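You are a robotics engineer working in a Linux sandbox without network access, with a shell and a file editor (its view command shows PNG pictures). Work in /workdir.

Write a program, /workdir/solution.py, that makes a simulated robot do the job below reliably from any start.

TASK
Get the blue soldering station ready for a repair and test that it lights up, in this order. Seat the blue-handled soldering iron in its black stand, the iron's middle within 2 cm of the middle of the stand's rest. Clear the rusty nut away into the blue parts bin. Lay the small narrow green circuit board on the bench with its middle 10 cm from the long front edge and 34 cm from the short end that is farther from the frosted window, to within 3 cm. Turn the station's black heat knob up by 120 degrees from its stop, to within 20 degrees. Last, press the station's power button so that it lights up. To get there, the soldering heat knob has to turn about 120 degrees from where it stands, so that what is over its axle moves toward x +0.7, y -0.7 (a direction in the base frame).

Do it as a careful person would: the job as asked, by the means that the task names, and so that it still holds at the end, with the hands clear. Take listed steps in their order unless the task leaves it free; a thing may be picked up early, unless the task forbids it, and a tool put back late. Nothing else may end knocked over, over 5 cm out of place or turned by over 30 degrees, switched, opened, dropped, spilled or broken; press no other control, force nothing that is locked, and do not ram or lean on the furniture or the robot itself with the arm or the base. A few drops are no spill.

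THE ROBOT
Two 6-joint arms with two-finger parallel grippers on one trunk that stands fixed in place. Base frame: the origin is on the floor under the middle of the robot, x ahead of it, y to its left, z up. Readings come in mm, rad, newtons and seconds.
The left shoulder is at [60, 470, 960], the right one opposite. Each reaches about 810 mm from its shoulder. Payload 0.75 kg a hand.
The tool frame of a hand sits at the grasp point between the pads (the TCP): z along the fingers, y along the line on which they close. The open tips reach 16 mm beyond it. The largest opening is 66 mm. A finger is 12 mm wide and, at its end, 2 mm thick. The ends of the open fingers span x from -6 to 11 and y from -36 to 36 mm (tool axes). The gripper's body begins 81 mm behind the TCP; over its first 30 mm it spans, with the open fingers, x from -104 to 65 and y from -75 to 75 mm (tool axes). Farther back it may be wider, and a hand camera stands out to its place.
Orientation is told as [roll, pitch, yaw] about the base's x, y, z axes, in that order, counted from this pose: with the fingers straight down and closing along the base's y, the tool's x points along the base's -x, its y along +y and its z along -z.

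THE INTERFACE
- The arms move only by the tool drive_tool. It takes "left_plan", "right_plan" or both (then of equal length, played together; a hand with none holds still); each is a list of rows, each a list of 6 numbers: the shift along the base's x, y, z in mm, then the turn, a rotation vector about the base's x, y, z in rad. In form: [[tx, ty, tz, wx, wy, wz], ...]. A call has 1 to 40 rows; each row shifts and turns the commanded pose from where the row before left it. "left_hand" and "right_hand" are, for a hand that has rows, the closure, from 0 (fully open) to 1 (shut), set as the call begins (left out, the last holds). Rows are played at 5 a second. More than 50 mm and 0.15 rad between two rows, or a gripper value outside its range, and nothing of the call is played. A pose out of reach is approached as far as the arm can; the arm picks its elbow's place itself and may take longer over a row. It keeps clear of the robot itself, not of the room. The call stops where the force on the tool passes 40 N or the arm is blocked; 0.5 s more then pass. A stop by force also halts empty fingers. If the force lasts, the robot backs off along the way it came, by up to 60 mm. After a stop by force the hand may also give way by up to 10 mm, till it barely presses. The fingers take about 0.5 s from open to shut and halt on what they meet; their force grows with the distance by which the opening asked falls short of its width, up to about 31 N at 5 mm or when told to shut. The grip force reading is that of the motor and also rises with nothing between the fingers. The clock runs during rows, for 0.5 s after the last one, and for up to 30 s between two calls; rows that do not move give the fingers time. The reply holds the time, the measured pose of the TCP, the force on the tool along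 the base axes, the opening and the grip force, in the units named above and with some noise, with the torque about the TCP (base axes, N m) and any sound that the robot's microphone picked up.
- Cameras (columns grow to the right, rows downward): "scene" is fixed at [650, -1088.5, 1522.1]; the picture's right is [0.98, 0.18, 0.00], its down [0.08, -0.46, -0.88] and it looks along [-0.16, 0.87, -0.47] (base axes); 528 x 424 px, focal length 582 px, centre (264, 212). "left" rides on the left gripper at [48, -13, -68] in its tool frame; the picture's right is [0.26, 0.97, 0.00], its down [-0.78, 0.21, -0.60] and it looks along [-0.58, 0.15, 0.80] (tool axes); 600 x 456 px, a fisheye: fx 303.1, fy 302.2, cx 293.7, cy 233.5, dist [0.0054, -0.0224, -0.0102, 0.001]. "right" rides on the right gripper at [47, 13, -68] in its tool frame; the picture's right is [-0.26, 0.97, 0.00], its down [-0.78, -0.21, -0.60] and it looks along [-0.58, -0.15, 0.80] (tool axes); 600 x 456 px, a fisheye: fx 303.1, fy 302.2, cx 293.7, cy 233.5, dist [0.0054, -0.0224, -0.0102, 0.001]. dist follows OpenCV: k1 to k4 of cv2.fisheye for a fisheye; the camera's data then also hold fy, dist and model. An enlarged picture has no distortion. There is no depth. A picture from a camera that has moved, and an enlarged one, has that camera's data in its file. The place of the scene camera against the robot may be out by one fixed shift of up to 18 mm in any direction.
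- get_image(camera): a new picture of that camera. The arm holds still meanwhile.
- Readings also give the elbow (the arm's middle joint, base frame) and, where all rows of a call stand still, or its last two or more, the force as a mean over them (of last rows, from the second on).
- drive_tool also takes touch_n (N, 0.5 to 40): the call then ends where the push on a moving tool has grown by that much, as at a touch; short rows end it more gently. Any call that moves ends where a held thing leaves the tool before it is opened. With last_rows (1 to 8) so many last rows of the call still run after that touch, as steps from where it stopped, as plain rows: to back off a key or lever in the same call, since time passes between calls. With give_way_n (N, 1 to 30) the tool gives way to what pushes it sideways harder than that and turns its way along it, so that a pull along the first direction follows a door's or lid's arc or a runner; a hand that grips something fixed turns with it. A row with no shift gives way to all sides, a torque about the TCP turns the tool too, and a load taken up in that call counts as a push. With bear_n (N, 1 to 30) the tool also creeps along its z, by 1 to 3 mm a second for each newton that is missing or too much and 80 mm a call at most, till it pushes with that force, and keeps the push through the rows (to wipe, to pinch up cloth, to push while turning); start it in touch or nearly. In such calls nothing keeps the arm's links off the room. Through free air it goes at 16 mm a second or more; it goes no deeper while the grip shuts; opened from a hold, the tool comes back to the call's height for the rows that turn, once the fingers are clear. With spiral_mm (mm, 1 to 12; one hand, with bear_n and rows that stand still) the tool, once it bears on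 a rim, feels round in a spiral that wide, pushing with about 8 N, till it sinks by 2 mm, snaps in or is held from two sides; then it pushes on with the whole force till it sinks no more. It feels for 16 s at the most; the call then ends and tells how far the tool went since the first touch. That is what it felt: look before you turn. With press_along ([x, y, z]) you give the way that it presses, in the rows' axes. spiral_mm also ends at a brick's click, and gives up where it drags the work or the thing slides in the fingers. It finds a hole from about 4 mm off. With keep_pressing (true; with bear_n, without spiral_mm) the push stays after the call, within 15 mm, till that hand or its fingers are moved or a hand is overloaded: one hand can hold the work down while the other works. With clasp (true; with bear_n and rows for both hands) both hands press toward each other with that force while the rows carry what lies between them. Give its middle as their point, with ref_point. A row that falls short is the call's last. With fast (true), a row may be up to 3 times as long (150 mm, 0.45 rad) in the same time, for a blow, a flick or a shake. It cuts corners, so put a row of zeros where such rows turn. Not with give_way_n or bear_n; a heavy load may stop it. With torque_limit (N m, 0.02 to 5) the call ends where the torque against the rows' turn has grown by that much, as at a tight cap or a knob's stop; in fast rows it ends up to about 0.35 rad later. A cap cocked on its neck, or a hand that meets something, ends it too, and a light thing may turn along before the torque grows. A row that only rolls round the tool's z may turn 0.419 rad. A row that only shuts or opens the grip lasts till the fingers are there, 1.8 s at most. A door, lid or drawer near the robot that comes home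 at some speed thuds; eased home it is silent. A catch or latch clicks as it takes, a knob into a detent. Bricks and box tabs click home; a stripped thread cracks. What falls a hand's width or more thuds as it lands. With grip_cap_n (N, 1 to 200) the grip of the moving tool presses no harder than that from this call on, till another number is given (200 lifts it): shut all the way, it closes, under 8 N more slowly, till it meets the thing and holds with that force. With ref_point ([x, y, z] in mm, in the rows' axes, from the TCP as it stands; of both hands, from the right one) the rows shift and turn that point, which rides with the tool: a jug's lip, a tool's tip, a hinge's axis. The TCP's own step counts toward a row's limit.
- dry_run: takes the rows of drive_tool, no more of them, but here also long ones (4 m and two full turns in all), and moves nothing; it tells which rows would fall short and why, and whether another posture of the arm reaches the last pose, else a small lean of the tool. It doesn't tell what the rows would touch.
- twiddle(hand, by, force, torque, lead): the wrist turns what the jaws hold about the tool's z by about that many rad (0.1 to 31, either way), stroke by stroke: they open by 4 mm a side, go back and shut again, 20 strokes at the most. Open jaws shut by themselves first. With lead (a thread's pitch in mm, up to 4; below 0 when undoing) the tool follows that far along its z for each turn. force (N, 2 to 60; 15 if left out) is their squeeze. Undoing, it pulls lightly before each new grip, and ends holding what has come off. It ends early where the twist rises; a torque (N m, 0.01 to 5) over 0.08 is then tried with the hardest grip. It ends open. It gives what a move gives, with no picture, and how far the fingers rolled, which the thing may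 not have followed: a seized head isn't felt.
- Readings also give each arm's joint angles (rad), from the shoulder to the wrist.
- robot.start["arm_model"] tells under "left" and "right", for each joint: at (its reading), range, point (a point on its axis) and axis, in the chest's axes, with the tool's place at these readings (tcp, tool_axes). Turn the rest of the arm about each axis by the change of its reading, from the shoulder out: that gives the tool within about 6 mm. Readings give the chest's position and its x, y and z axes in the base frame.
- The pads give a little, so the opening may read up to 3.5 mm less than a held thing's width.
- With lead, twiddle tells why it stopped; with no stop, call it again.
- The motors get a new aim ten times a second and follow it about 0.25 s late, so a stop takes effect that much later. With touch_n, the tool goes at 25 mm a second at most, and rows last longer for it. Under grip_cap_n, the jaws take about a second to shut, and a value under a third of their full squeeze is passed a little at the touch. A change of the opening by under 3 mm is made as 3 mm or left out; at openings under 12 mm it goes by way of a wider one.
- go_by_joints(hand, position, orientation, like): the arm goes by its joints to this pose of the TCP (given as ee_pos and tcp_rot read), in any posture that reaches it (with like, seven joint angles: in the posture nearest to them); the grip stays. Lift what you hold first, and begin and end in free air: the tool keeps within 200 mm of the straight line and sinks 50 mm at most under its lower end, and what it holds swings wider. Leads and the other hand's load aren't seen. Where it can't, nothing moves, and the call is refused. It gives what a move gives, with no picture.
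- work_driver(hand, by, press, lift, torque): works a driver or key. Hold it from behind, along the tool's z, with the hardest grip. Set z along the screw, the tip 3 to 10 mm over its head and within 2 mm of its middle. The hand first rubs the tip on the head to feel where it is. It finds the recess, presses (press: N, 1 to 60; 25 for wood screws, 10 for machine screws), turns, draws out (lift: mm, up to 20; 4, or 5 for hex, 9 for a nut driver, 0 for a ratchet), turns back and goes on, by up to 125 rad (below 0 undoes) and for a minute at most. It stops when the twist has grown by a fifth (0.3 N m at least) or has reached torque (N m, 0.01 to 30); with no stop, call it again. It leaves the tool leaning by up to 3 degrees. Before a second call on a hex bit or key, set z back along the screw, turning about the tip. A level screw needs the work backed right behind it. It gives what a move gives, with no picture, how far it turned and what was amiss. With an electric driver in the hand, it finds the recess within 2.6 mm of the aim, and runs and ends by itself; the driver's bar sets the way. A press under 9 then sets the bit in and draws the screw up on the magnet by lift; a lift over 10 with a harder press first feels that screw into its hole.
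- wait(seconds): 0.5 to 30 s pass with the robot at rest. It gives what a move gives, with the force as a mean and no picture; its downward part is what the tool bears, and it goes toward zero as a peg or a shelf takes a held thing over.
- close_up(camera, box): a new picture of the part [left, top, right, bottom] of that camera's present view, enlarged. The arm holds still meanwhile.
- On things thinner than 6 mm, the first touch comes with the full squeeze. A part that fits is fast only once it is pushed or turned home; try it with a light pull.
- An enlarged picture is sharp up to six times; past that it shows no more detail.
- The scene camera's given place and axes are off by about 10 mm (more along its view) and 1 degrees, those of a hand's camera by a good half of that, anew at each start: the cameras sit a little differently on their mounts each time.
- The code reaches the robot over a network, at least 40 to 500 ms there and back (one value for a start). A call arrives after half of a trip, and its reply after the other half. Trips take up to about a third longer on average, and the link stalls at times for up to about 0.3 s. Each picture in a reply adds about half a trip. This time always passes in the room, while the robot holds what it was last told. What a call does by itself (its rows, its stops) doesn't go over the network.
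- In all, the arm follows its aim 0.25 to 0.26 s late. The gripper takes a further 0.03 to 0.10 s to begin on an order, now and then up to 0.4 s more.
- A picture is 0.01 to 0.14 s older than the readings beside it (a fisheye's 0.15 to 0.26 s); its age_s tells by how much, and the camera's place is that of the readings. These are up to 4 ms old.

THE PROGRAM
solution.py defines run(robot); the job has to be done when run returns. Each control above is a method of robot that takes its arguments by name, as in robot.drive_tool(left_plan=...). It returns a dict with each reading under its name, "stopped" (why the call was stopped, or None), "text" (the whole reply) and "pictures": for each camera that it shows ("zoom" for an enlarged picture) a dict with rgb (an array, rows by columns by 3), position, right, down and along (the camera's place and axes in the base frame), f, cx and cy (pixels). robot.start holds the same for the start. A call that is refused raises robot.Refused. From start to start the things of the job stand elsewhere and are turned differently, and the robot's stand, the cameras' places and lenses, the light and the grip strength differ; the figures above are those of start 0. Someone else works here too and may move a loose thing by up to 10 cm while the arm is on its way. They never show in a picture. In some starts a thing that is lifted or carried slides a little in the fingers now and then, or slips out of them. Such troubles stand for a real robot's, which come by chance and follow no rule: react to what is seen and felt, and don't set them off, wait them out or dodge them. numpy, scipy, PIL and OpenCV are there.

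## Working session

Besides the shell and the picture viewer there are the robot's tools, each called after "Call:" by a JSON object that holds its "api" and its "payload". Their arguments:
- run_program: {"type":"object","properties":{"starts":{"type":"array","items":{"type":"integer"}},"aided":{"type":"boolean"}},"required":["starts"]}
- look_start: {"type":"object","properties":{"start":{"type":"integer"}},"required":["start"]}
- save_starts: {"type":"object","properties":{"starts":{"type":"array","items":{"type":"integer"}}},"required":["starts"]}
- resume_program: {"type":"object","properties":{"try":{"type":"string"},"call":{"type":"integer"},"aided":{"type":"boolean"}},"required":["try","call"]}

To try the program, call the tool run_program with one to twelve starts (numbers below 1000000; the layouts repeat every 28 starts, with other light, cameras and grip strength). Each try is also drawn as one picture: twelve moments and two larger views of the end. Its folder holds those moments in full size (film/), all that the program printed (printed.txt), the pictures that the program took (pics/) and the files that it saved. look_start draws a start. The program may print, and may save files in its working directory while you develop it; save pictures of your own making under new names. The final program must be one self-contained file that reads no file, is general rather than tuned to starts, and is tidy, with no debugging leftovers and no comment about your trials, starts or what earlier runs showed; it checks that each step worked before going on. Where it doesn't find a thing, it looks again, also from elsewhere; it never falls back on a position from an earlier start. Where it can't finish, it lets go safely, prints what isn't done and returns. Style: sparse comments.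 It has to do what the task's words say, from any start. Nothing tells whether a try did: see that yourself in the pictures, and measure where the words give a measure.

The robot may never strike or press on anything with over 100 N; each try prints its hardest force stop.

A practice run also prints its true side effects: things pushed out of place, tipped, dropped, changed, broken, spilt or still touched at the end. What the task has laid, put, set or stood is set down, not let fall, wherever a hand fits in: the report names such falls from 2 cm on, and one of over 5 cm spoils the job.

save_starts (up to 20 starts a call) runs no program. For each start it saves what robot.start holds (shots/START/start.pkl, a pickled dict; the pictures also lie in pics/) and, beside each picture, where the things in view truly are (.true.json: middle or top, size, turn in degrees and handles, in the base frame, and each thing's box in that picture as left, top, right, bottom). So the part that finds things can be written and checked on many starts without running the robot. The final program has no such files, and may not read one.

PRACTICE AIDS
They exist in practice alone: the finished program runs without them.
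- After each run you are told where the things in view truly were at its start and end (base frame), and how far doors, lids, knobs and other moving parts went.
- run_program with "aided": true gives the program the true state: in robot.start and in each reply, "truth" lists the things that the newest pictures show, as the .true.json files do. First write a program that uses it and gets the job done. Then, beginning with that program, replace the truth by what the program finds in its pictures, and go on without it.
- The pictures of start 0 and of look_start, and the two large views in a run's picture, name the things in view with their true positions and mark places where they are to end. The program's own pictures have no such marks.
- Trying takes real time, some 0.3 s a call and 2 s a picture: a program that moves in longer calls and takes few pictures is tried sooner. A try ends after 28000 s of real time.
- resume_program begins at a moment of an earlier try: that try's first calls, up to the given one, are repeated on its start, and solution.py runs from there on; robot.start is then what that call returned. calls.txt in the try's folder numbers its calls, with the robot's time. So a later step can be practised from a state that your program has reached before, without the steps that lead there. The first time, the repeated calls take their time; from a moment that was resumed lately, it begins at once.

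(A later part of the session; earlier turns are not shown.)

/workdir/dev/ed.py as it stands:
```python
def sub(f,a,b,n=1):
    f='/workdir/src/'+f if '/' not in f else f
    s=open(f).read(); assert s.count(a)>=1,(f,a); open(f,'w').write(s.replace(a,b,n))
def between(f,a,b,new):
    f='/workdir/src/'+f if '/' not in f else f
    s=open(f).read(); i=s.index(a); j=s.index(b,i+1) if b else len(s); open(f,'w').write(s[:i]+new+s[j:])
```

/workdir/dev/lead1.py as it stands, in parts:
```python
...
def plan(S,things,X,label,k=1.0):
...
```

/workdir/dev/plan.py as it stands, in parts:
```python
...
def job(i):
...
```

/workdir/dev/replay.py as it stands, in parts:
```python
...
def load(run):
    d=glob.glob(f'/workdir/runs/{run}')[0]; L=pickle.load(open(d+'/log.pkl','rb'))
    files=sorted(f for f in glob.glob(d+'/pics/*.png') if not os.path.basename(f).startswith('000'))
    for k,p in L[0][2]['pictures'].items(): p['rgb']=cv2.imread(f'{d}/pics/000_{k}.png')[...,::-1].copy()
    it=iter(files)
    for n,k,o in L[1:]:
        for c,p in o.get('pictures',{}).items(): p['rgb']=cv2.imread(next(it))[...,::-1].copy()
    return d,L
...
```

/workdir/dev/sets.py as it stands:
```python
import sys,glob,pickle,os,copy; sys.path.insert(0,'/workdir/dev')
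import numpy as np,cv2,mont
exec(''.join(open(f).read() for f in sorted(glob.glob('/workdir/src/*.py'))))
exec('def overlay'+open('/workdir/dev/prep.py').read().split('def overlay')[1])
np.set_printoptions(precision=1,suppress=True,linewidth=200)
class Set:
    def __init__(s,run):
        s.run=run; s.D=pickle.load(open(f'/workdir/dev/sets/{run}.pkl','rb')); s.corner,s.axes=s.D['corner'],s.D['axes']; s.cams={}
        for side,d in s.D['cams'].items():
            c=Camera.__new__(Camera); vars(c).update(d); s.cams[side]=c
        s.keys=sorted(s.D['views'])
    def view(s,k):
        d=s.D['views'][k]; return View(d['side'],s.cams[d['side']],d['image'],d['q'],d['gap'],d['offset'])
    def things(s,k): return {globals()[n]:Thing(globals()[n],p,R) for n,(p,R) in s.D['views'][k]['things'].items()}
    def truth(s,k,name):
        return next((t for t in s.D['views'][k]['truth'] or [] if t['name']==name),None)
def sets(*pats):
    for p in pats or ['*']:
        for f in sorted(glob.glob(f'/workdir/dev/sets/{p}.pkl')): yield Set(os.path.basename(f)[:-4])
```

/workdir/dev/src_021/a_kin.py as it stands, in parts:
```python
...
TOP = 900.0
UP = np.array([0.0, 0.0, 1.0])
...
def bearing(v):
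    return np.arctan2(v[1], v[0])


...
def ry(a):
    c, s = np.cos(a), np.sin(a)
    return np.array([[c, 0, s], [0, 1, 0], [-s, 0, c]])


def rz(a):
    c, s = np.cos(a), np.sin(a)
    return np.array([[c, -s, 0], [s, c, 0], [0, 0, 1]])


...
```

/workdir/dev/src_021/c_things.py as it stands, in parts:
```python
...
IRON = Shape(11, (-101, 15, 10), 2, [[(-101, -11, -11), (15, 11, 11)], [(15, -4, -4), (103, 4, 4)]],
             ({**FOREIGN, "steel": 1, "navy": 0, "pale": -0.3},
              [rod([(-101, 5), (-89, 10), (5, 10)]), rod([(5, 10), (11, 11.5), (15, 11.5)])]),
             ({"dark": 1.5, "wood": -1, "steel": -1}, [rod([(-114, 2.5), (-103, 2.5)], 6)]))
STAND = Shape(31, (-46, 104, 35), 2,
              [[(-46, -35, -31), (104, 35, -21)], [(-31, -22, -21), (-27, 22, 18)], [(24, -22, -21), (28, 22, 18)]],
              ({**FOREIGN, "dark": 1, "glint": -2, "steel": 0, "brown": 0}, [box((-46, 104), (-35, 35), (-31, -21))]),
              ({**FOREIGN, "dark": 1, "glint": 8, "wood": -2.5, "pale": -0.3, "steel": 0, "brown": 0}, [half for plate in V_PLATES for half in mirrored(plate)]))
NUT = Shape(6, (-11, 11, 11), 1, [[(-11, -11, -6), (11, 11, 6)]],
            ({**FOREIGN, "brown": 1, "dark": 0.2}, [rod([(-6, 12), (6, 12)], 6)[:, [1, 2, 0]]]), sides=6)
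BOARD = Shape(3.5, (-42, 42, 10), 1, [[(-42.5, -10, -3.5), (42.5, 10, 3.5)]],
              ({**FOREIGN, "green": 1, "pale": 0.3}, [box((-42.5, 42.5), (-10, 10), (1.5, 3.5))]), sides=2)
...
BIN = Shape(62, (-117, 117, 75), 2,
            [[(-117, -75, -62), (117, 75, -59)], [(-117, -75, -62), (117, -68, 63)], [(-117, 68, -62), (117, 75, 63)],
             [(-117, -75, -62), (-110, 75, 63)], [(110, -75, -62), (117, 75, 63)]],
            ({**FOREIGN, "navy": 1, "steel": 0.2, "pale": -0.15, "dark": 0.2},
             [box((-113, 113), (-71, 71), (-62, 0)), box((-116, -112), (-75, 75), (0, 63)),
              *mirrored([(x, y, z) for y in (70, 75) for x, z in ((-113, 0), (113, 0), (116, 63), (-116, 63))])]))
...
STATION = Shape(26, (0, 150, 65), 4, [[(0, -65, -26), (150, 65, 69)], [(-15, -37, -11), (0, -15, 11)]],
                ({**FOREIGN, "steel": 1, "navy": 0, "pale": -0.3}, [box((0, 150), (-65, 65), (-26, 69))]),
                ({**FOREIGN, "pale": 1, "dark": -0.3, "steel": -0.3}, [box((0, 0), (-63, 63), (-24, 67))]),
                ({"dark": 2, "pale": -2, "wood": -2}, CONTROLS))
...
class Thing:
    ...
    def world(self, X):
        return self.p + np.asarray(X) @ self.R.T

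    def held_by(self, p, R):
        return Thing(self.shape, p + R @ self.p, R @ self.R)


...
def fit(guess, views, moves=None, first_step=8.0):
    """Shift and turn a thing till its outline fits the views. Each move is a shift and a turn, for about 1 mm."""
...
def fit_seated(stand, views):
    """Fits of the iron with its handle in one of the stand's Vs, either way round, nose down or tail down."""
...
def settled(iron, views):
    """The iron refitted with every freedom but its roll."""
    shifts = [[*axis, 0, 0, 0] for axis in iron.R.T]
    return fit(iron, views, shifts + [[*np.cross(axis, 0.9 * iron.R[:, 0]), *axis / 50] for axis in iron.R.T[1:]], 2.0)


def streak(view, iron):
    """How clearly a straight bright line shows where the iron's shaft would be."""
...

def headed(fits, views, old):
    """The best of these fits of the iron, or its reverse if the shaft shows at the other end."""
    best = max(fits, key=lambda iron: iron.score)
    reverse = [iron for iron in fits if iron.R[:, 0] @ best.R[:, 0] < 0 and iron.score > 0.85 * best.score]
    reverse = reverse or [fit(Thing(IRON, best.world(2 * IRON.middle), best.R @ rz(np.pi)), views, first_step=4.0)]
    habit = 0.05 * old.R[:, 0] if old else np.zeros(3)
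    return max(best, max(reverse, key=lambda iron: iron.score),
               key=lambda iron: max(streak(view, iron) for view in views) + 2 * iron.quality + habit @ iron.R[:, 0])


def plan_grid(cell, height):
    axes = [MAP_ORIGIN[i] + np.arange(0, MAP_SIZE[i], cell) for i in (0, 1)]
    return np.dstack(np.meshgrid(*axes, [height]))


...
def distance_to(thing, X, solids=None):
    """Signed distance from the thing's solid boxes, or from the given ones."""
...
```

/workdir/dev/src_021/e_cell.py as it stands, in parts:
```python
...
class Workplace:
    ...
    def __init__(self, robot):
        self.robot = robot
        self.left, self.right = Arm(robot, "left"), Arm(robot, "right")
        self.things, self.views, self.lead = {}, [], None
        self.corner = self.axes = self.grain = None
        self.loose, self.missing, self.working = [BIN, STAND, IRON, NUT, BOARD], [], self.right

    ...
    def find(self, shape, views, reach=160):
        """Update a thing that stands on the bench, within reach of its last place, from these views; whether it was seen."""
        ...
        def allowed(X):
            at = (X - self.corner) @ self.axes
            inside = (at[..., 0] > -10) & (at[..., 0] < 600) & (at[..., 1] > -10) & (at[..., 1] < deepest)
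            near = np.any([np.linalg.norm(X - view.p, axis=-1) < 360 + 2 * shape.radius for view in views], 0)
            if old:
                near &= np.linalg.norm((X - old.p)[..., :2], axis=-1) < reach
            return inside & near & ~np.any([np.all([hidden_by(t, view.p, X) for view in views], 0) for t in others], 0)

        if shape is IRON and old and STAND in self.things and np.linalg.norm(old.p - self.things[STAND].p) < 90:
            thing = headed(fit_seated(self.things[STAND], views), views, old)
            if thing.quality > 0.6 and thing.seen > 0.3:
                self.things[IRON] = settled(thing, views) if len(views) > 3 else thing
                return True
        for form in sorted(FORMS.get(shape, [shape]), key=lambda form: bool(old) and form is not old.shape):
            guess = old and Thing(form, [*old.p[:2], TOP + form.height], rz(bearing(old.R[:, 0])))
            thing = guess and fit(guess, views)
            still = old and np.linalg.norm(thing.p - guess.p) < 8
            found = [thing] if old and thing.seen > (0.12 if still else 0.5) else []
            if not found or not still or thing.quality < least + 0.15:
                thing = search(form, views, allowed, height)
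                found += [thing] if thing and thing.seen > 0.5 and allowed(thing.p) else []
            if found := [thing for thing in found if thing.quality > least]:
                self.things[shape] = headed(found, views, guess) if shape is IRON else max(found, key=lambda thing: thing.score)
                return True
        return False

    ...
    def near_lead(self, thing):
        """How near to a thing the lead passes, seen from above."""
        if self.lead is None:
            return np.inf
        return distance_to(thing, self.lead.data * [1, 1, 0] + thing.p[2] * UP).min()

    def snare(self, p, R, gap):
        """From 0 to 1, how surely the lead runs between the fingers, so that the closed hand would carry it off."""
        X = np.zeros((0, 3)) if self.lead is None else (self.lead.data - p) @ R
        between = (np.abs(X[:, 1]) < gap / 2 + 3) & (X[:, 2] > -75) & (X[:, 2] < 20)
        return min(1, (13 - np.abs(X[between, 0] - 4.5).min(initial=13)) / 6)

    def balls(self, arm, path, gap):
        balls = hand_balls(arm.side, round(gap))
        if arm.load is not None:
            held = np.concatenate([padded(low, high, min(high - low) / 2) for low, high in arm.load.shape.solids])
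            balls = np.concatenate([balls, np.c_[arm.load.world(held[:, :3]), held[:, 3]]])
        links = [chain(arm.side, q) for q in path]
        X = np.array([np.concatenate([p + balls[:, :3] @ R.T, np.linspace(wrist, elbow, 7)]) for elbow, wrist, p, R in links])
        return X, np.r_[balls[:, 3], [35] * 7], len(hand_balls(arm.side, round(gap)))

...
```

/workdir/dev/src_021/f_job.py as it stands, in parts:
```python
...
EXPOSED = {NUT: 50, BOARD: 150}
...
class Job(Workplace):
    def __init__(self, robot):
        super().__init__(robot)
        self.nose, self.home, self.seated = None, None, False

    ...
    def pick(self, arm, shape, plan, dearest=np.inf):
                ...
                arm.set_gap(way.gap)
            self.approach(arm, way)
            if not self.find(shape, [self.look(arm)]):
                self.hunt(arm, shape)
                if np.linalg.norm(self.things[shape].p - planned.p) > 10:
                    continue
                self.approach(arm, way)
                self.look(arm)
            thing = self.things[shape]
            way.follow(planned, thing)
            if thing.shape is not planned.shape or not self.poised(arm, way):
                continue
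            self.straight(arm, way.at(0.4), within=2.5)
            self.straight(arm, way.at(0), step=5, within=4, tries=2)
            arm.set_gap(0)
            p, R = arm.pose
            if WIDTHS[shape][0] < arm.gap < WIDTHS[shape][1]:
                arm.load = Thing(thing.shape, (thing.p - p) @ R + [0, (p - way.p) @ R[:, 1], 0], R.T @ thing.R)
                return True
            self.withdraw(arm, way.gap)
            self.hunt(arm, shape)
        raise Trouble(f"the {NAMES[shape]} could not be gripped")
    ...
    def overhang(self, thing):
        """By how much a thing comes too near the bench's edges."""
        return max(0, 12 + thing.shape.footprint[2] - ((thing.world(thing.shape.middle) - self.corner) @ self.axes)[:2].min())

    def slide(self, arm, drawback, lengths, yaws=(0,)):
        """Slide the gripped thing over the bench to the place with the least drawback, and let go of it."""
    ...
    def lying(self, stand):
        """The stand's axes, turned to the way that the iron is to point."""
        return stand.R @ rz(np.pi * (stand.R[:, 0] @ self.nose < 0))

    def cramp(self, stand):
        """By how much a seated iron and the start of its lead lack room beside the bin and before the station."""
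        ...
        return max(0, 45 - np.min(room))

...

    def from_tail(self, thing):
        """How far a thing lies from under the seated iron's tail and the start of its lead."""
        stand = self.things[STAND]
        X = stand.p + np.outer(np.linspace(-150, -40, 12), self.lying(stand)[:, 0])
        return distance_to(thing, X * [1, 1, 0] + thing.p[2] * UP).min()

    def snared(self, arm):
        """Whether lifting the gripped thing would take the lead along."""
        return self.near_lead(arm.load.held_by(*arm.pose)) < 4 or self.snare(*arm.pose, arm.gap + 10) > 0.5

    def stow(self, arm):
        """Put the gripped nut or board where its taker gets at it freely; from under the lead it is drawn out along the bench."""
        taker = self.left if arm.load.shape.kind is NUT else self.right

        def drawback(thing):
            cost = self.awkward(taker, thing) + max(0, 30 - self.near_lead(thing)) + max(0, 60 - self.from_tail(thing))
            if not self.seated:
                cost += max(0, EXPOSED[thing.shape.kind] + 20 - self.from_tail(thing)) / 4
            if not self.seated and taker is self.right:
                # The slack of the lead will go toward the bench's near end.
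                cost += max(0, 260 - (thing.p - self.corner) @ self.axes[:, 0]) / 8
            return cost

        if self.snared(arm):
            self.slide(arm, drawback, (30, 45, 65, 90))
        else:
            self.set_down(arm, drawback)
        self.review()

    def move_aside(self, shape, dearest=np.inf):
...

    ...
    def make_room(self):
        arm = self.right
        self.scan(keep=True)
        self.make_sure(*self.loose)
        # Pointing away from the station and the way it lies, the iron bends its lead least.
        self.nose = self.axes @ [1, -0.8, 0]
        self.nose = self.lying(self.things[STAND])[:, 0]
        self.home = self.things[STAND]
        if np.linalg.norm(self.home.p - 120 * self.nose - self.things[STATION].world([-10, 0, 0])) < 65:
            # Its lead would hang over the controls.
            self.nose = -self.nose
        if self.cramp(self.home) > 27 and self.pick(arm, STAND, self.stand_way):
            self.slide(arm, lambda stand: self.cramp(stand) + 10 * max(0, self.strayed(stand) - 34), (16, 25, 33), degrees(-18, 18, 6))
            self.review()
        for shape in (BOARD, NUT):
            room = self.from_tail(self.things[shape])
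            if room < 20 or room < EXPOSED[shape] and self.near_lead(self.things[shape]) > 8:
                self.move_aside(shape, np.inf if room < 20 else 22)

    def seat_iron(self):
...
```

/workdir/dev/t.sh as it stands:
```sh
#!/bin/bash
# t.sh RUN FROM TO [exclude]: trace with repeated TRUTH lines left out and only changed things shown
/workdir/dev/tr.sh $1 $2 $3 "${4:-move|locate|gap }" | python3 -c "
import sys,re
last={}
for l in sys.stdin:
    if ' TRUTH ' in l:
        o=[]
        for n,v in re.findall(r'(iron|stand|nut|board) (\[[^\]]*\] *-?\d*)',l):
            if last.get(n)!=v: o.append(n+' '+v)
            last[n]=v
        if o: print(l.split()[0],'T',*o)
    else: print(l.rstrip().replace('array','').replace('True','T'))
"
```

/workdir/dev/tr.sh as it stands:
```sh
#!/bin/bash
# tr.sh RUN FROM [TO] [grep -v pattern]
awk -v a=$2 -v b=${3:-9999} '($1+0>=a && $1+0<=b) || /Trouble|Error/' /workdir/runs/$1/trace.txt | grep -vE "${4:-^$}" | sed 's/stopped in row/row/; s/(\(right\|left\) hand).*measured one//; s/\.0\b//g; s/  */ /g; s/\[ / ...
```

```bash
cd /workdir; dev/t.sh 021_start17 0 400 'locate|  move|gap .* ->|find bin' | cut -c1-190 | head -110; cat dev/lead4.py
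```

```text
3 T iron [482,-383,911] -44 stand [490,-150,931] 102 nut [407,-13,906] -51 board [338,-132,903] 45
11 find stand T [182.9 196 31 ] yaw -123 q 0.98 seen 1.00 moved None
11 find iron T [340.4 24.1 11 ] yaw 1 q 0.83 seen 1.00 moved None
11 find nut T [26.1 232.9 6 ] yaw 27 q 0.63 seen 1.00 moved None
11 find cboard T [61.1 100.9 3.5] yaw 90 q 0.87 seen 1.00 moved None
19 ##### make_room
19 ##### scan
33 find stand T [182.6 196.1 31 ] yaw -123 q 0.92 seen 1.00 moved [-0.2 0.1 0 ]
33 find iron T [339.9 24.1 11 ] yaw 1 q 0.80 seen 1.00 moved [-0.5 -0 0 ]
33 find nut T [25.9 233.4 6 ] yaw 24 q 0.64 seen 1.00 moved [-0.2 0.4 0 ]
33 find cboard T [61.1 100.9 3.5] yaw 91 q 0.87 seen 1.00 moved [0 0 0]
33 stand_way cost 0 gap 26 z [0 0 -10] x [8.3 -5.6 0 ]
36 find stand T [181.2 195.3 31 ] yaw -124 q 0.77 seen 0.94 moved [-1.5 -0.8 0 ]
39 ##### slide
42 ##### review
42 ##### scan
45 T stand [473,-180,931] 83
55 find stand T [192.9 162.2 31 ] yaw 217 q 0.97 seen 1.00 moved [2.3 -1.4 0.1]
55 find iron T [339.8 24.6 11 ] yaw 1 q 0.78 seen 1.00 moved [-0 0.5 0 ]
55 find nut T [26.6 233.1 6 ] yaw 24 q 0.65 seen 1.00 moved [0.7 -0.3 0 ]
55 find cboard T [61.1 100.9 3.5] yaw 91 q 0.88 seen 1.00 moved [0 0 0]
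55 iron_offset [-35.2 198.2 -20 ] strayed 35 ('q 0.78','dir',([-8.1,5.9,0 ]))
55 ##### move_aside cboard
55 board_way cost 3.1 gap 31 z [0 -1.2 -9.9] x [0.1 -9.9 1.2]
55 board_way cost 3.1 gap 31 z [0 -1.2 -9.9] x [0.1 -9.9 1.2]
58 find cboard T [61.1 100.4 3.5] yaw 91 q 0.87 seen 1.00 moved [0 -0.5 0 ]
61 ##### stow
61 snared T near -3 gate 0
61 ##### slide
65 ##### review
65 ##### scan
68 T iron [388,-287,911] -41 board [248,-190,3] -29
78 find stand T [192.1 162.5 31 ] yaw 217 q 0.97 seen 1.00 moved [-0.9 0.3 0 ]
78 find iron T [205.8 25.8 11 ] yaw 5 q 0.82 seen 1.00 moved [-134 1.1 0 ]
78 find nut T [26.6 233.1 6 ] yaw 24 q 0.65 seen 1.00 moved [0 0 0]
78 find cboard False [-3.1 36.4 4 ] yaw 91 q 0.00 seen 0.00 moved [0 0 0]
78 iron_offset [69.9 118.3 -20 ] strayed 35 ('q 0.82','dir',([-8.5,5.3,0 ]))
78 ##### seat_iron
78 iron_way cost 0.7 gap 50 z [0 0 -10] x [10 0.8 0 ]
81 find iron T [205.8 25.7 11 ] yaw 6 q 0.80 seen 1.00 moved [0 -0 0]
84 seat_way cost 0.3 gap 36 z [-0.8 -0.6 -9.9] x [8 5.9 -1 ]
86 T iron [479,-180,980] -10
86 load iron was [6.8 -0 5.7] now [6.8 -0 5.7] turn [0 0 0] q 0.00 KEPT
86 ##### hunt stand
88 T iron [472,-121,1077] 0
88 load iron was [6.8 -0 5.7] now [6.8 -0 5.7] turn [0 0 0] q 0.00 KEPT
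88 find stand T [191 163.9 31 ] yaw 220 q 1.20 seen 0.89 moved [-1 1.4 0 ]
88 seat_way cost 0.3 gap 36 z [-0.8 -0.7 -9.9] x [7.6 6.4 -1 ]
90 T iron [480,-178,981] -6
90 load iron was [6.8 -0 5.7] now [6.8 -0 5.7] turn [0 0 0] q 0.00 KEPT
96 ##### scan
100 T iron [489,-179,936] -5 stand [476,-179,931] 83
110 find stand T [193.1 165.3 31 ] yaw 219 q 0.83 seen 0.57 moved [2.1 1.4 0 ]
110 find iron T [201.1 171.3 37.4] yaw 40 q 0.98 seen 1.00 moved [-0.1 -1.4 2.1]
110 find nut T [26.6 233.1 6 ] yaw 24 q 0.67 seen 1.00 moved [0 0 0]
110 find cboard False [-3.1 36.4 4 ] yaw 91 q 0.00 seen 0.00 moved [0 0 0]
110 iron_offset [-10 0.2 6.4] strayed 33 ('q 0.98','dir',([-10 ,-0.2,-0.8]))
110 ##### uncover_board
110 ##### move_aside cboard
110 board_way cost 0 gap 44 z [0 -0 -10] x [0.1 -10 0 ]
110 board_way cost 0 gap 44 z [0 -0 -10] x [0.1 -10 0 ]
113 find cboard False [-3.1 36.4 4 ] yaw 91 q 0.00 seen 0.00 moved [0 0 0]
113 ##### hunt cboard
115 find cboard False [-3.1 36.4 4 ] yaw 91 q 0.00 seen 0.00 moved [0 0 0]
117 find cboard False [-3.1 36.4 4 ] yaw 91 q 0.00 seen 0.00 moved [0 0 0]
119 find cboard False [-3.1 36.4 4 ] yaw 91 q 0.00 seen 0.00 moved [0 0 0]
121 find cboard False [-3.1 36.4 4 ] yaw 91 q 0.00 seen 0.00 moved [0 0 0]
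123 find cboard False [-3.1 36.4 4 ] yaw 91 q 0.00 seen 0.00 moved [0 0 0]
125 find cboard False [-3.1 36.4 4 ] yaw 91 q 0.00 seen 0.00 moved [0 0 0]
127 find cboard False [-3.1 36.4 4 ] yaw 91 q 0.00 seen 0.00 moved [0 0 0]
calls 129 real 374 cpu 43
exec(open('/workdir/dev/lead1.py').read().split("if __name__")[0])
if os.path.exists('/workdir/dev/lead_new.py'): exec(open('/workdir/dev/lead_new.py').read())
ims=[]
for r in sys.argv[1:]:
    S=Set(r.replace(':','_start')); ks=S.keys[:5]; V=[S.view(k) for k in ks]; T=S.things(ks[-1]); t=time.time()
    X=trace_lead(V,S.corner,S.axes,list(T.values())); print(r,ks,len(X),round(time.time()-t,1))
    ims+=[V[3].image[...,::-1],plan(S,T,X,r)]
mont.mont(ims,6 if len(ims)>12 else 4,'/workdir/dev/a.png',0.55 if len(ims)>12 else .72)
```

```bash
cd /workdir; cat dev/plan.py | head -50; cat dev/truth.py; cat dev/lead1.py | head -40
```

```text
import sys,glob,pickle,time; sys.path.insert(0,'/workdir/dev')
import truth as TR
exec(''.join(open(f).read() for f in sorted(glob.glob('/workdir/src/*.py'))))
np.set_printoptions(precision=1,suppress=True,linewidth=200)
class Rb: start=pickle.load(open('/workdir/shots/0/start.pkl','rb'))
def job(i):
    T=TR.things(i); j=Job(Rb); j.corner=TR.corner(T); j.axes=rz(-np.pi/4)
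    P=lambda n:np.array(T[n].get('centre') or T[n].get('top'),float); Y=lambda n,a=0:rz(np.radians(T[n]['yaw']+a))
    j.things[IRON]=Thing(IRON,P('soldering iron'),Y('soldering iron'))
    j.things[STAND]=Thing(STAND,P('iron stand'),Y('iron stand',90))
    j.things[NUT]=Thing(NUT,P('rusty nut'),Y('rusty nut',30))
    j.things[BOARD]=Thing(BOARD,P('green circuit board'),Y('green circuit board'))
    j.things[BIN]=Thing(BIN,P('salvage bin'),Y('salvage bin',90))
    R=rz(np.pi/4); j.things[STATION]=Thing(STATION,P('soldering heat knob')-R@[-8,-26,0],R)
    for a in (j.left,j.right): a.read=ik(a.side,np.array([350,-200 if a is j.right else 200,1100.]),hand_rot(0))
    return j
def B(j,p): return ((p-j.corner)@j.axes)[:2].round()
def seat_at(j,nose):
    s=j.things[STAND]; L=s.R@rz(0 if s.R[:,0]@nose>0 else np.pi)
    return Thing(IRON,s.p+L@[11,0,5],L@ry(DIP))
def c(w): return '  -' if w is None else '%3.0f'%w.cost
def tilt(w): return '  ' if w is None else '%2.0f'%np.degrees(np.arccos(-w.R[2,2]))
def held(t,w): return Thing(t.shape,(t.p-w.p)@w.R,w.R.T@t.R)
import json, numpy as np
U=np.array([1,-1,0])/2**.5; V=np.array([1,1,0])/2**.5
def things(i):
    T={}
    for j in (i%28+28,i%28):
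        for c in ['scene','right','left']:
            try:
                for t in json.load(open(f'/workdir/shots/{j}/pics/000_{c}.true.json'))['things']: T[t['name']]=t
            except FileNotFoundError: pass
    return T
def corner(T):
    C=np.array(T['soldering heat knob']['centre'])-306*U-272*V; C[2]=900; return C
exec(open('/workdir/dev/sets.py').read())
import time
def plan(S,things,X,label,k=1.0):
    im=np.full((int(456),int(520),3),235,np.uint8)
    f=lambda P:(((np.atleast_2d(P)-S.corner)@S.axes)[:,:2]*[k,-k]+[90*k,390*k]).astype(np.int32)
    cv2.polylines(im,[f(S.corner+np.array([[0,500,0],[0,0,0],[600,0,0]])@S.axes.T)],False,(0,0,0),1)
    for t in things.values():
        for _,part in t.shape.parts: cv2.polylines(im,[cv2.convexHull(f(t.world(part)))],True,(0,120,0),1)
    if len(X):
        X=X[np.argsort(X[:,2])]
        col=cv2.applyColorMap(np.clip((X[:,2]-TOP)*255/150,0,255).astype(np.uint8)[:,None],cv2.COLORMAP_JET)[:,0]
        for p,c in zip(f(X),col): cv2.circle(im,tuple(map(int,p)),2,tuple(map(int,c)),-1)
    cv2.putText(im,label,(5,40),0,0.6,(0,0,0),1); return im
if __name__=='__main__':
    ims=[]
    for run,ks in (('019_start5',[32,34,38,40,42]),('019_start9',[59,61,65,67,69]),('018_start16',[87,89]),('019_start13',None),('018_start6',[80,82]),('019_start4',None)):
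        S=Set(run); 
        if ks is None:
            n=[int(l.split()[0]) for l in open(f'/workdir/runs/{run}/trace.txt') if '# lay_board' in l][0]; ks=[k for k in S.keys if k<=n][-2:]
        ks=[k for k in ks if k in S.keys]; V=[S.view(k) for k in ks]; T=S.things(ks[-1]); t=time.time()
        X=trace_lead(V,S.corner,S.axes,list(T.values())); print(run,ks,len(X),time.time()-t)
        ims+=[V[-2].image[...,::-1],plan(S,T,X,run)]
    mont.mont(ims,4,'/workdir/dev/a.png',0.72)
```

```bash
cd /workdir; cat > /tmp/e.py <<'E'
import sys; sys.path.insert(0,'/workdir/dev')
from ed import *
sub('c_things.py','''def headed(fits, views, old):''','''def reverse(thing, views):
    return fit(Thing(thing.shape, thing.world(2 * thing.shape.middle), thing.R @ rz(np.pi)), views, first_step=4.0)


def headed(fits, views, old):''')
between('c_things.py','''    reverse = [iron for iron in fits''','''def plan_grid''','''    others = [iron for iron in fits if iron.R[:, 0] @ best.R[:, 0] < 0 and iron.score > 0.85 * best.score] or [reverse(best, views)]
    habit = 0.05 * old.R[:, 0] if old else np.zeros(3)
    return max(best, max(others, key=lambda iron: iron.score),
               key=lambda iron: max(streak(view, iron) for view in views) + 2 * iron.quality + habit @ iron.R[:, 0])


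def fit_raised(old, stand, views):
    """The iron on or beside its stand. One picture does not tell its height, so then it keeps the one it had."""
    iron = fit(Thing(IRON, old.p, rz(bearing(old.R[:, 0])) @ ry(-np.arcsin(old.R[2, 0]))), views, first_step=4.0)
    return iron if len(views) == 1 else settled(headed([iron, *fit_seated(stand, views)], views, old), views)


''')
between('e_cell.py','''        if shape is IRON and old and STAND in self.things''','''        for form in sorted(''','''        if shape is IRON and old and self.home and np.linalg.norm(old.p - self.things[STAND].p) < 110:
            thing = fit_raised(old, self.things[STAND], views)
            if thing.p[2] > TOP + 17:
                if thing.quality > 0.6 and thing.seen > 0.3:
                    self.things[IRON] = thing
                if thing is self.things[IRON] or len(views) == 1:
                    return thing is self.things[IRON]
''')
sub('e_cell.py','''            if found := [thing for thing in found if thing.quality > least]:
''','''            if shape is STAND and self.home:
                found = [thing if thing.R[:, 0] @ old.R[:, 0] > 0 else reverse(thing, views) for thing in found]
            if found := [thing for thing in found if thing.quality > least]:
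''')
sub('e_cell.py','self.corner = self.axes = self.grain = None','self.corner = self.axes = self.grain = self.home = None')
sub('f_job.py','self.nose, self.home, self.seated = None, None, False','self.nose, self.seated = None, False')
E
python3 /tmp/e.py; cat > dev/rs.py <<'E'
exec(open('/workdir/dev/sets.py').read())
import time
class Rb: start=pickle.load(open('/workdir/shots/0/start.pkl','rb'))
S=Set('021_start11'); j=Job(Rb); j.corner,j.axes=S.corner,S.axes; print(S.keys)
def B(p): return ((p-j.corner)@j.axes).round(1)
j.things=S.things(112+2 if 114 in S.keys else 115); j.home=j.things[STAND]
ks=[k for k in S.keys if 112<k<=125]; V=[S.view(k) for k in ks]
for sh in (STAND,IRON):
    t=time.time(); print(j.find(sh,V),B(j.things[sh].p),j.things[sh].R[:,0]@j.axes*10,j.things[sh].quality,time.time()-t)
print(B(np.array(S.truth(125,'soldering iron')['centre'])))
print(j.find(IRON,[S.view(128)]),B(j.things[IRON].p),j.things[IRON].quality)
print(j.find(IRON,[S.view(130)]),B(j.things[IRON].p),j.things[IRON].quality)
for ks in ([138],[138,141],[144],[146],[149],[152],[149,152]):
    print(ks,j.find(IRON,[S.view(k) for k in ks]),B(j.things[IRON].p),j.things[IRON].R[:,0]@j.axes*10,j.things[IRON].quality,B(np.array(S.truth(ks[-1],'soldering iron')['centre'])))
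E
python3 dev/rs.py
cat > dev/p6.py <<'E'
exec(open('/workdir/dev/plan.py').read())
for i in range(28):
    j=job(i); st=j.home=j.things[STAND]; j.nose=j.axes@[1,-0.8,0]; j.nose=j.lying(st)[:,0]
    if np.linalg.norm(st.p-120*j.nose-j.things[STATION].world([-10,0,0]))<65: j.nose=-j.nose
    def ft(t,r):
        X=st.p+np.outer(np.linspace(-r,-40,12),j.lying(st)[:,0]); return distance_to(t,X*[1,1,0]+t.p[2]*UP).min()
    N,Bd=j.things[NUT],j.things[BOARD]
    print(i,'stand',B(j,st.p),'tail',B(j,st.p-112*j.nose),'iron',B(j,j.things[IRON].p),'bin',B(j,j.things[BIN].p),'nut',B(j,N.p),'%.0f %.0f'%(ft(N,150),ft(N,115)),'board',B(j,Bd.p),'%.0f %.0f'%(ft(Bd,150),ft(Bd,115)),'cramp %.0f'%j.cramp(st))
E
python3 dev/p6.py
```

```text
[3, 5, 7, 9, 11, 17, 19, 23, 25, 27, 29, 31, 33, 36, 46, 48, 50, 52, 54, 56, 59, 64, 66, 68, 78, 80, 82, 84, 86, 88, 91, 94, 102, 104, 106, 115, 117, 119, 121, 123, 125, 128, 130, 138, 141, 144, 146, 149, 152, 156]
True [163.9 161.5  31. ] [-1.2 -9.9  0. ] 0.7399820671573989 0.9551806449890137
True [168.5 153.5  41.9] [  0.9 -10.   -0.3] 0.8623536735675936 0.867682695388794
[166.7 149.3  42. ]
True [169.1 151.5  41.8] 0.8467675547537568
True [169.  152.5  41.8] 0.8200737957638484
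[138] True [191.  160.6  42. ] [ 5.7 -8.2 -0.3] 0.8836963945287624 [186.5 164.8  30. ]
[138, 141] True [188.4 165.5  33.9] [ 5.6 -8.1 -1.9] 0.8860649956774884 [186.5 164.8  30. ]
[144] True [189.1 164.3  33.6] [ 5.8 -7.9 -1.9] 0.8423417785391091 [186.5 164.8  30. ]
[146] True [189.7 165.2  33.7] [ 5.8 -7.9 -1.9] 0.8830360651930556 [186.5 164.8  30. ]
[149] True [188.4 165.5  33.9] [ 5.6 -8.1 -1.9] 0.8853358395261338 [186.5 164.8  30. ]
[152] True [189.2 164.9  33.7] [ 5.8 -7.9 -1.9] 0.8607065496147307 [186.5 164.8  30. ]
[149, 152] True [189.  165.5  33. ] [ 5.6 -8.2 -1.3] 0.873653391048821 [186.5 164.8  30. ]
0 stand [162. 145.] tail [63. 92.] iron [333.  50.] bin [ 71. 397.] nut [ 54. 161.] 51 51 board [ 17. 136.] 18 33 cramp 0
1 stand [169.  32.] tail [101. 121.] iron [404.  80.] bin [ 78. 384.] nut [ 30. 174.] 38 71 board [16. 67.] 67 75 cramp 0
2 stand [129.  42.] tail [127. 154.] iron [326. 237.] bin [ 74. 351.] nut [ 80. 194.] 34 43 board [65. 28.] 54 54 cramp 0
3 stand [188.  42.] tail [81. 77.] iron [399.  37.] bin [ 84. 402.] nut [ 31. 154.] 56 76 board [51. 34.] 6 17 cramp 0
4 stand [224.  73.] tail [197. 181.] iron [432. 125.] bin [100. 380.] nut [ 88. 152.] 98 98 board [85. 74.] 114 114 cramp 0
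5 stand [136. 101.] tail [156. 211.] iron [330. 104.] bin [101. 379.] nut [ 78. 237.] 65 66 board [69. 59.] 75 75 cramp 0
6 stand [130.  44.] tail [132. 156.] iron [379. 239.] bin [100. 380.] nut [ 34. 146.] 82 82 board [101. 204.] 21 21 cramp 0
7 stand [148.  35.] tail [38. 18.] iron [336.  86.] bin [100. 379.] nut [ 69. 175.] 135 135 board [ 12. 116.] 58 58 cramp 0
8 stand [150.  93.] tail [115. 200.] iron [406.  17.] bin [ 71. 379.] nut [ 19. 225.] 71 87 board [ 39. 109.] 78 78 cramp 0
9 stand [194.  35.] tail [163. 143.] iron [424. 198.] bin [101. 379.] nut [102. 133.] 50 50 board [25. 95.] 124 127 cramp 0
10 stand [172. 143.] tail [197. 252.] iron [304. 256.] bin [ 66. 392.] nut [ 49. 165.] 121 121 board [ 13. 141.] 158 158 cramp 21
11 stand [161. 185.] tail [167. 297.] iron [322. 140.] bin [ 75. 392.] nut [ 31. 152.] 140 140 board [76. 42.] 160 160 cramp 31
12 stand [213. 114.] tail [202. 226.] iron [438.  27.] bin [ 64. 374.] nut [ 44. 133.] 153 153 board [28. 62.] 178 178 cramp 2
13 stand [194. 160.] tail [101. 223.] iron [416.  41.] bin [100. 379.] nut [10. 42.] 186 186 board [ 56. 148.] 46 47 cramp 1
14 stand [170.  98.] tail [199. 206.] iron [452.  24.] bin [ 72. 370.] nut [ 91. 148.] 78 78 board [ 21. 121.] 150 150 cramp 0
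15 stand [143. 104.] tail [32. 98.] iron [363.  34.] bin [101. 379.] nut [ 90. 168.] 53 53 board [ 54. 134.] -4 -4 cramp 0
16 stand [162.  83.] tail [155. 195.] iron [397.  32.] bin [100. 380.] nut [146. 180.] -1 -3 board [ 91. 131.] 55 55 cramp 0
17 stand [183. 190.] tail [122.  96.] iron [342.  20.] bin [101. 379.] nut [ 27. 228.] 136 136 board [63. 95.] 29 48 cramp 71
18 stand [115. 114.] tail [109. 225.] iron [396.  92.] bin [100. 379.] nut [ 13. 181.] 87 87 board [23. 49.] 101 101 cramp 0
19 stand [138. 179.] tail [ 40. 125.] iron [400.  44.] bin [ 71. 406.] nut [ 23. 155.] 20 20 board [46. 49.] 28 33 cramp 20
20 stand [124. 195.] tail [124. 307.] iron [342.  58.] bin [100. 380.] nut [ 52. 235.] 57 57 board [24. 59.] 161 161 cramp 76
21 stand [187. 172.] tail [143.  68.] iron [435. 225.] bin [100. 380.] nut [ 51. 165.] 108 108 board [79. 62.] 40 53 cramp 62
22 stand [172. 121.] tail [99. 37.] iron [381. 105.] bin [ 72. 367.] nut [ 46. 161.] 108 108 board [45. 41.] 19 42 cramp 0
23 stand [194.  70.] tail [85. 41.] iron [391.  80.] bin [ 58. 372.] nut [101. 157.] 95 95 board [136. 184.] 82 82 cramp 0
24 stand [136.  22.] tail [25.  5.] iron [317. 152.] bin [101. 379.] nut [101. 177.] 147 147 board [20. 63.] 15 15 cramp 0
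25 stand [172.  77.] tail [183. 188.] iron [399.  25.] bin [ 75. 402.] nut [ 67. 208.] 104 104 board [  9. 169.] 157 157 cramp 0
26 stand [165.  99.] tail [165. 211.] iron [335. 103.] bin [ 83. 355.] nut [ 81. 194.] 70 70 board [ 83. 110.] 71 71 cramp 5
27 stand [124. 104.] tail [ 90. 211.] iron [409.  78.] bin [101. 379.] nut [ 95. 236.] -1 8 board [35. 83.] 69 69 cramp 0
```

```bash
cd /workdir; cat > /tmp/e.py <<'E'
import sys; sys.path.insert(0,'/workdir/dev')
from ed import *
sub('f_job.py','''        """By how much a thing comes too near the bench's edges."""
        return max(0, 12''','''        """The drawback of coming too near the bench's edges."""
        return 20 * max(0, 12''')
sub('e_cell.py','''    def balls(self''','''    def shove(self, start, end):
        """How far fingers that go this way over the bench would push the lead before them."""
        X, low = np.linspace(start, end, 16), self.lead.data[self.lead.data[:, 2] < TOP + 45]
        distance = np.linalg.norm((X[:, None] - low)[..., :2], axis=-1).min(1, initial=50)
        hit = distance < min(distance[0] - 2, 14)
        return np.linalg.norm(end - X[hit.argmax()]) * hit.any()

    def balls(self''')
between('f_job.py','''    def from_tail(''','''    def snared(''','''    def from_tail(self, thing, reach=150):
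        """How far a thing lies from under the seated iron's tail and the start of its lead."""
        stand = self.things[STAND]
        X = stand.p + np.outer(np.linspace(-reach, -40, 12), self.lying(stand)[:, 0])
        return distance_to(thing, X * [1, 1, 0] + thing.p[2] * UP).min()

''')
sub('f_job.py','''        if self.snared(arm):
            self.slide(arm, drawback, (30, 45, 65, 90))
        else:''','''        def strain_on_lead(thing):
            end, port = p + thing.p - start.p, self.things[STATION].p
            return self.shove(p, end) + caught * max(0, np.linalg.norm(end - port) - np.linalg.norm(p - port))

        if self.snared(arm):
            (p, R), start = arm.pose, arm.load.held_by(*arm.pose)
            caught = self.snare(p, R, arm.gap + 10)
            self.slide(arm, lambda thing: drawback(thing) + strain_on_lead(thing), (30, 45) if caught > 0.5 else (30, 45, 65))
        else:''')
sub('f_job.py','''            room = self.from_tail(self.things[shape])
            if room < 20 or room < EXPOSED[shape] and self.near_lead(self.things[shape]) > 8:
                self.move_aside(shape, np.inf if room < 20 else 22)
''','''            thing = self.things[shape]
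            if self.from_tail(thing, 115) < 12:
                self.move_aside(shape)
            elif self.from_tail(thing) < EXPOSED[shape] and self.near_lead(thing) > 8:
                self.move_aside(shape, 22)
''')
E
python3 /tmp/e.py; dev/build.sh
```

```text
(no output)
```

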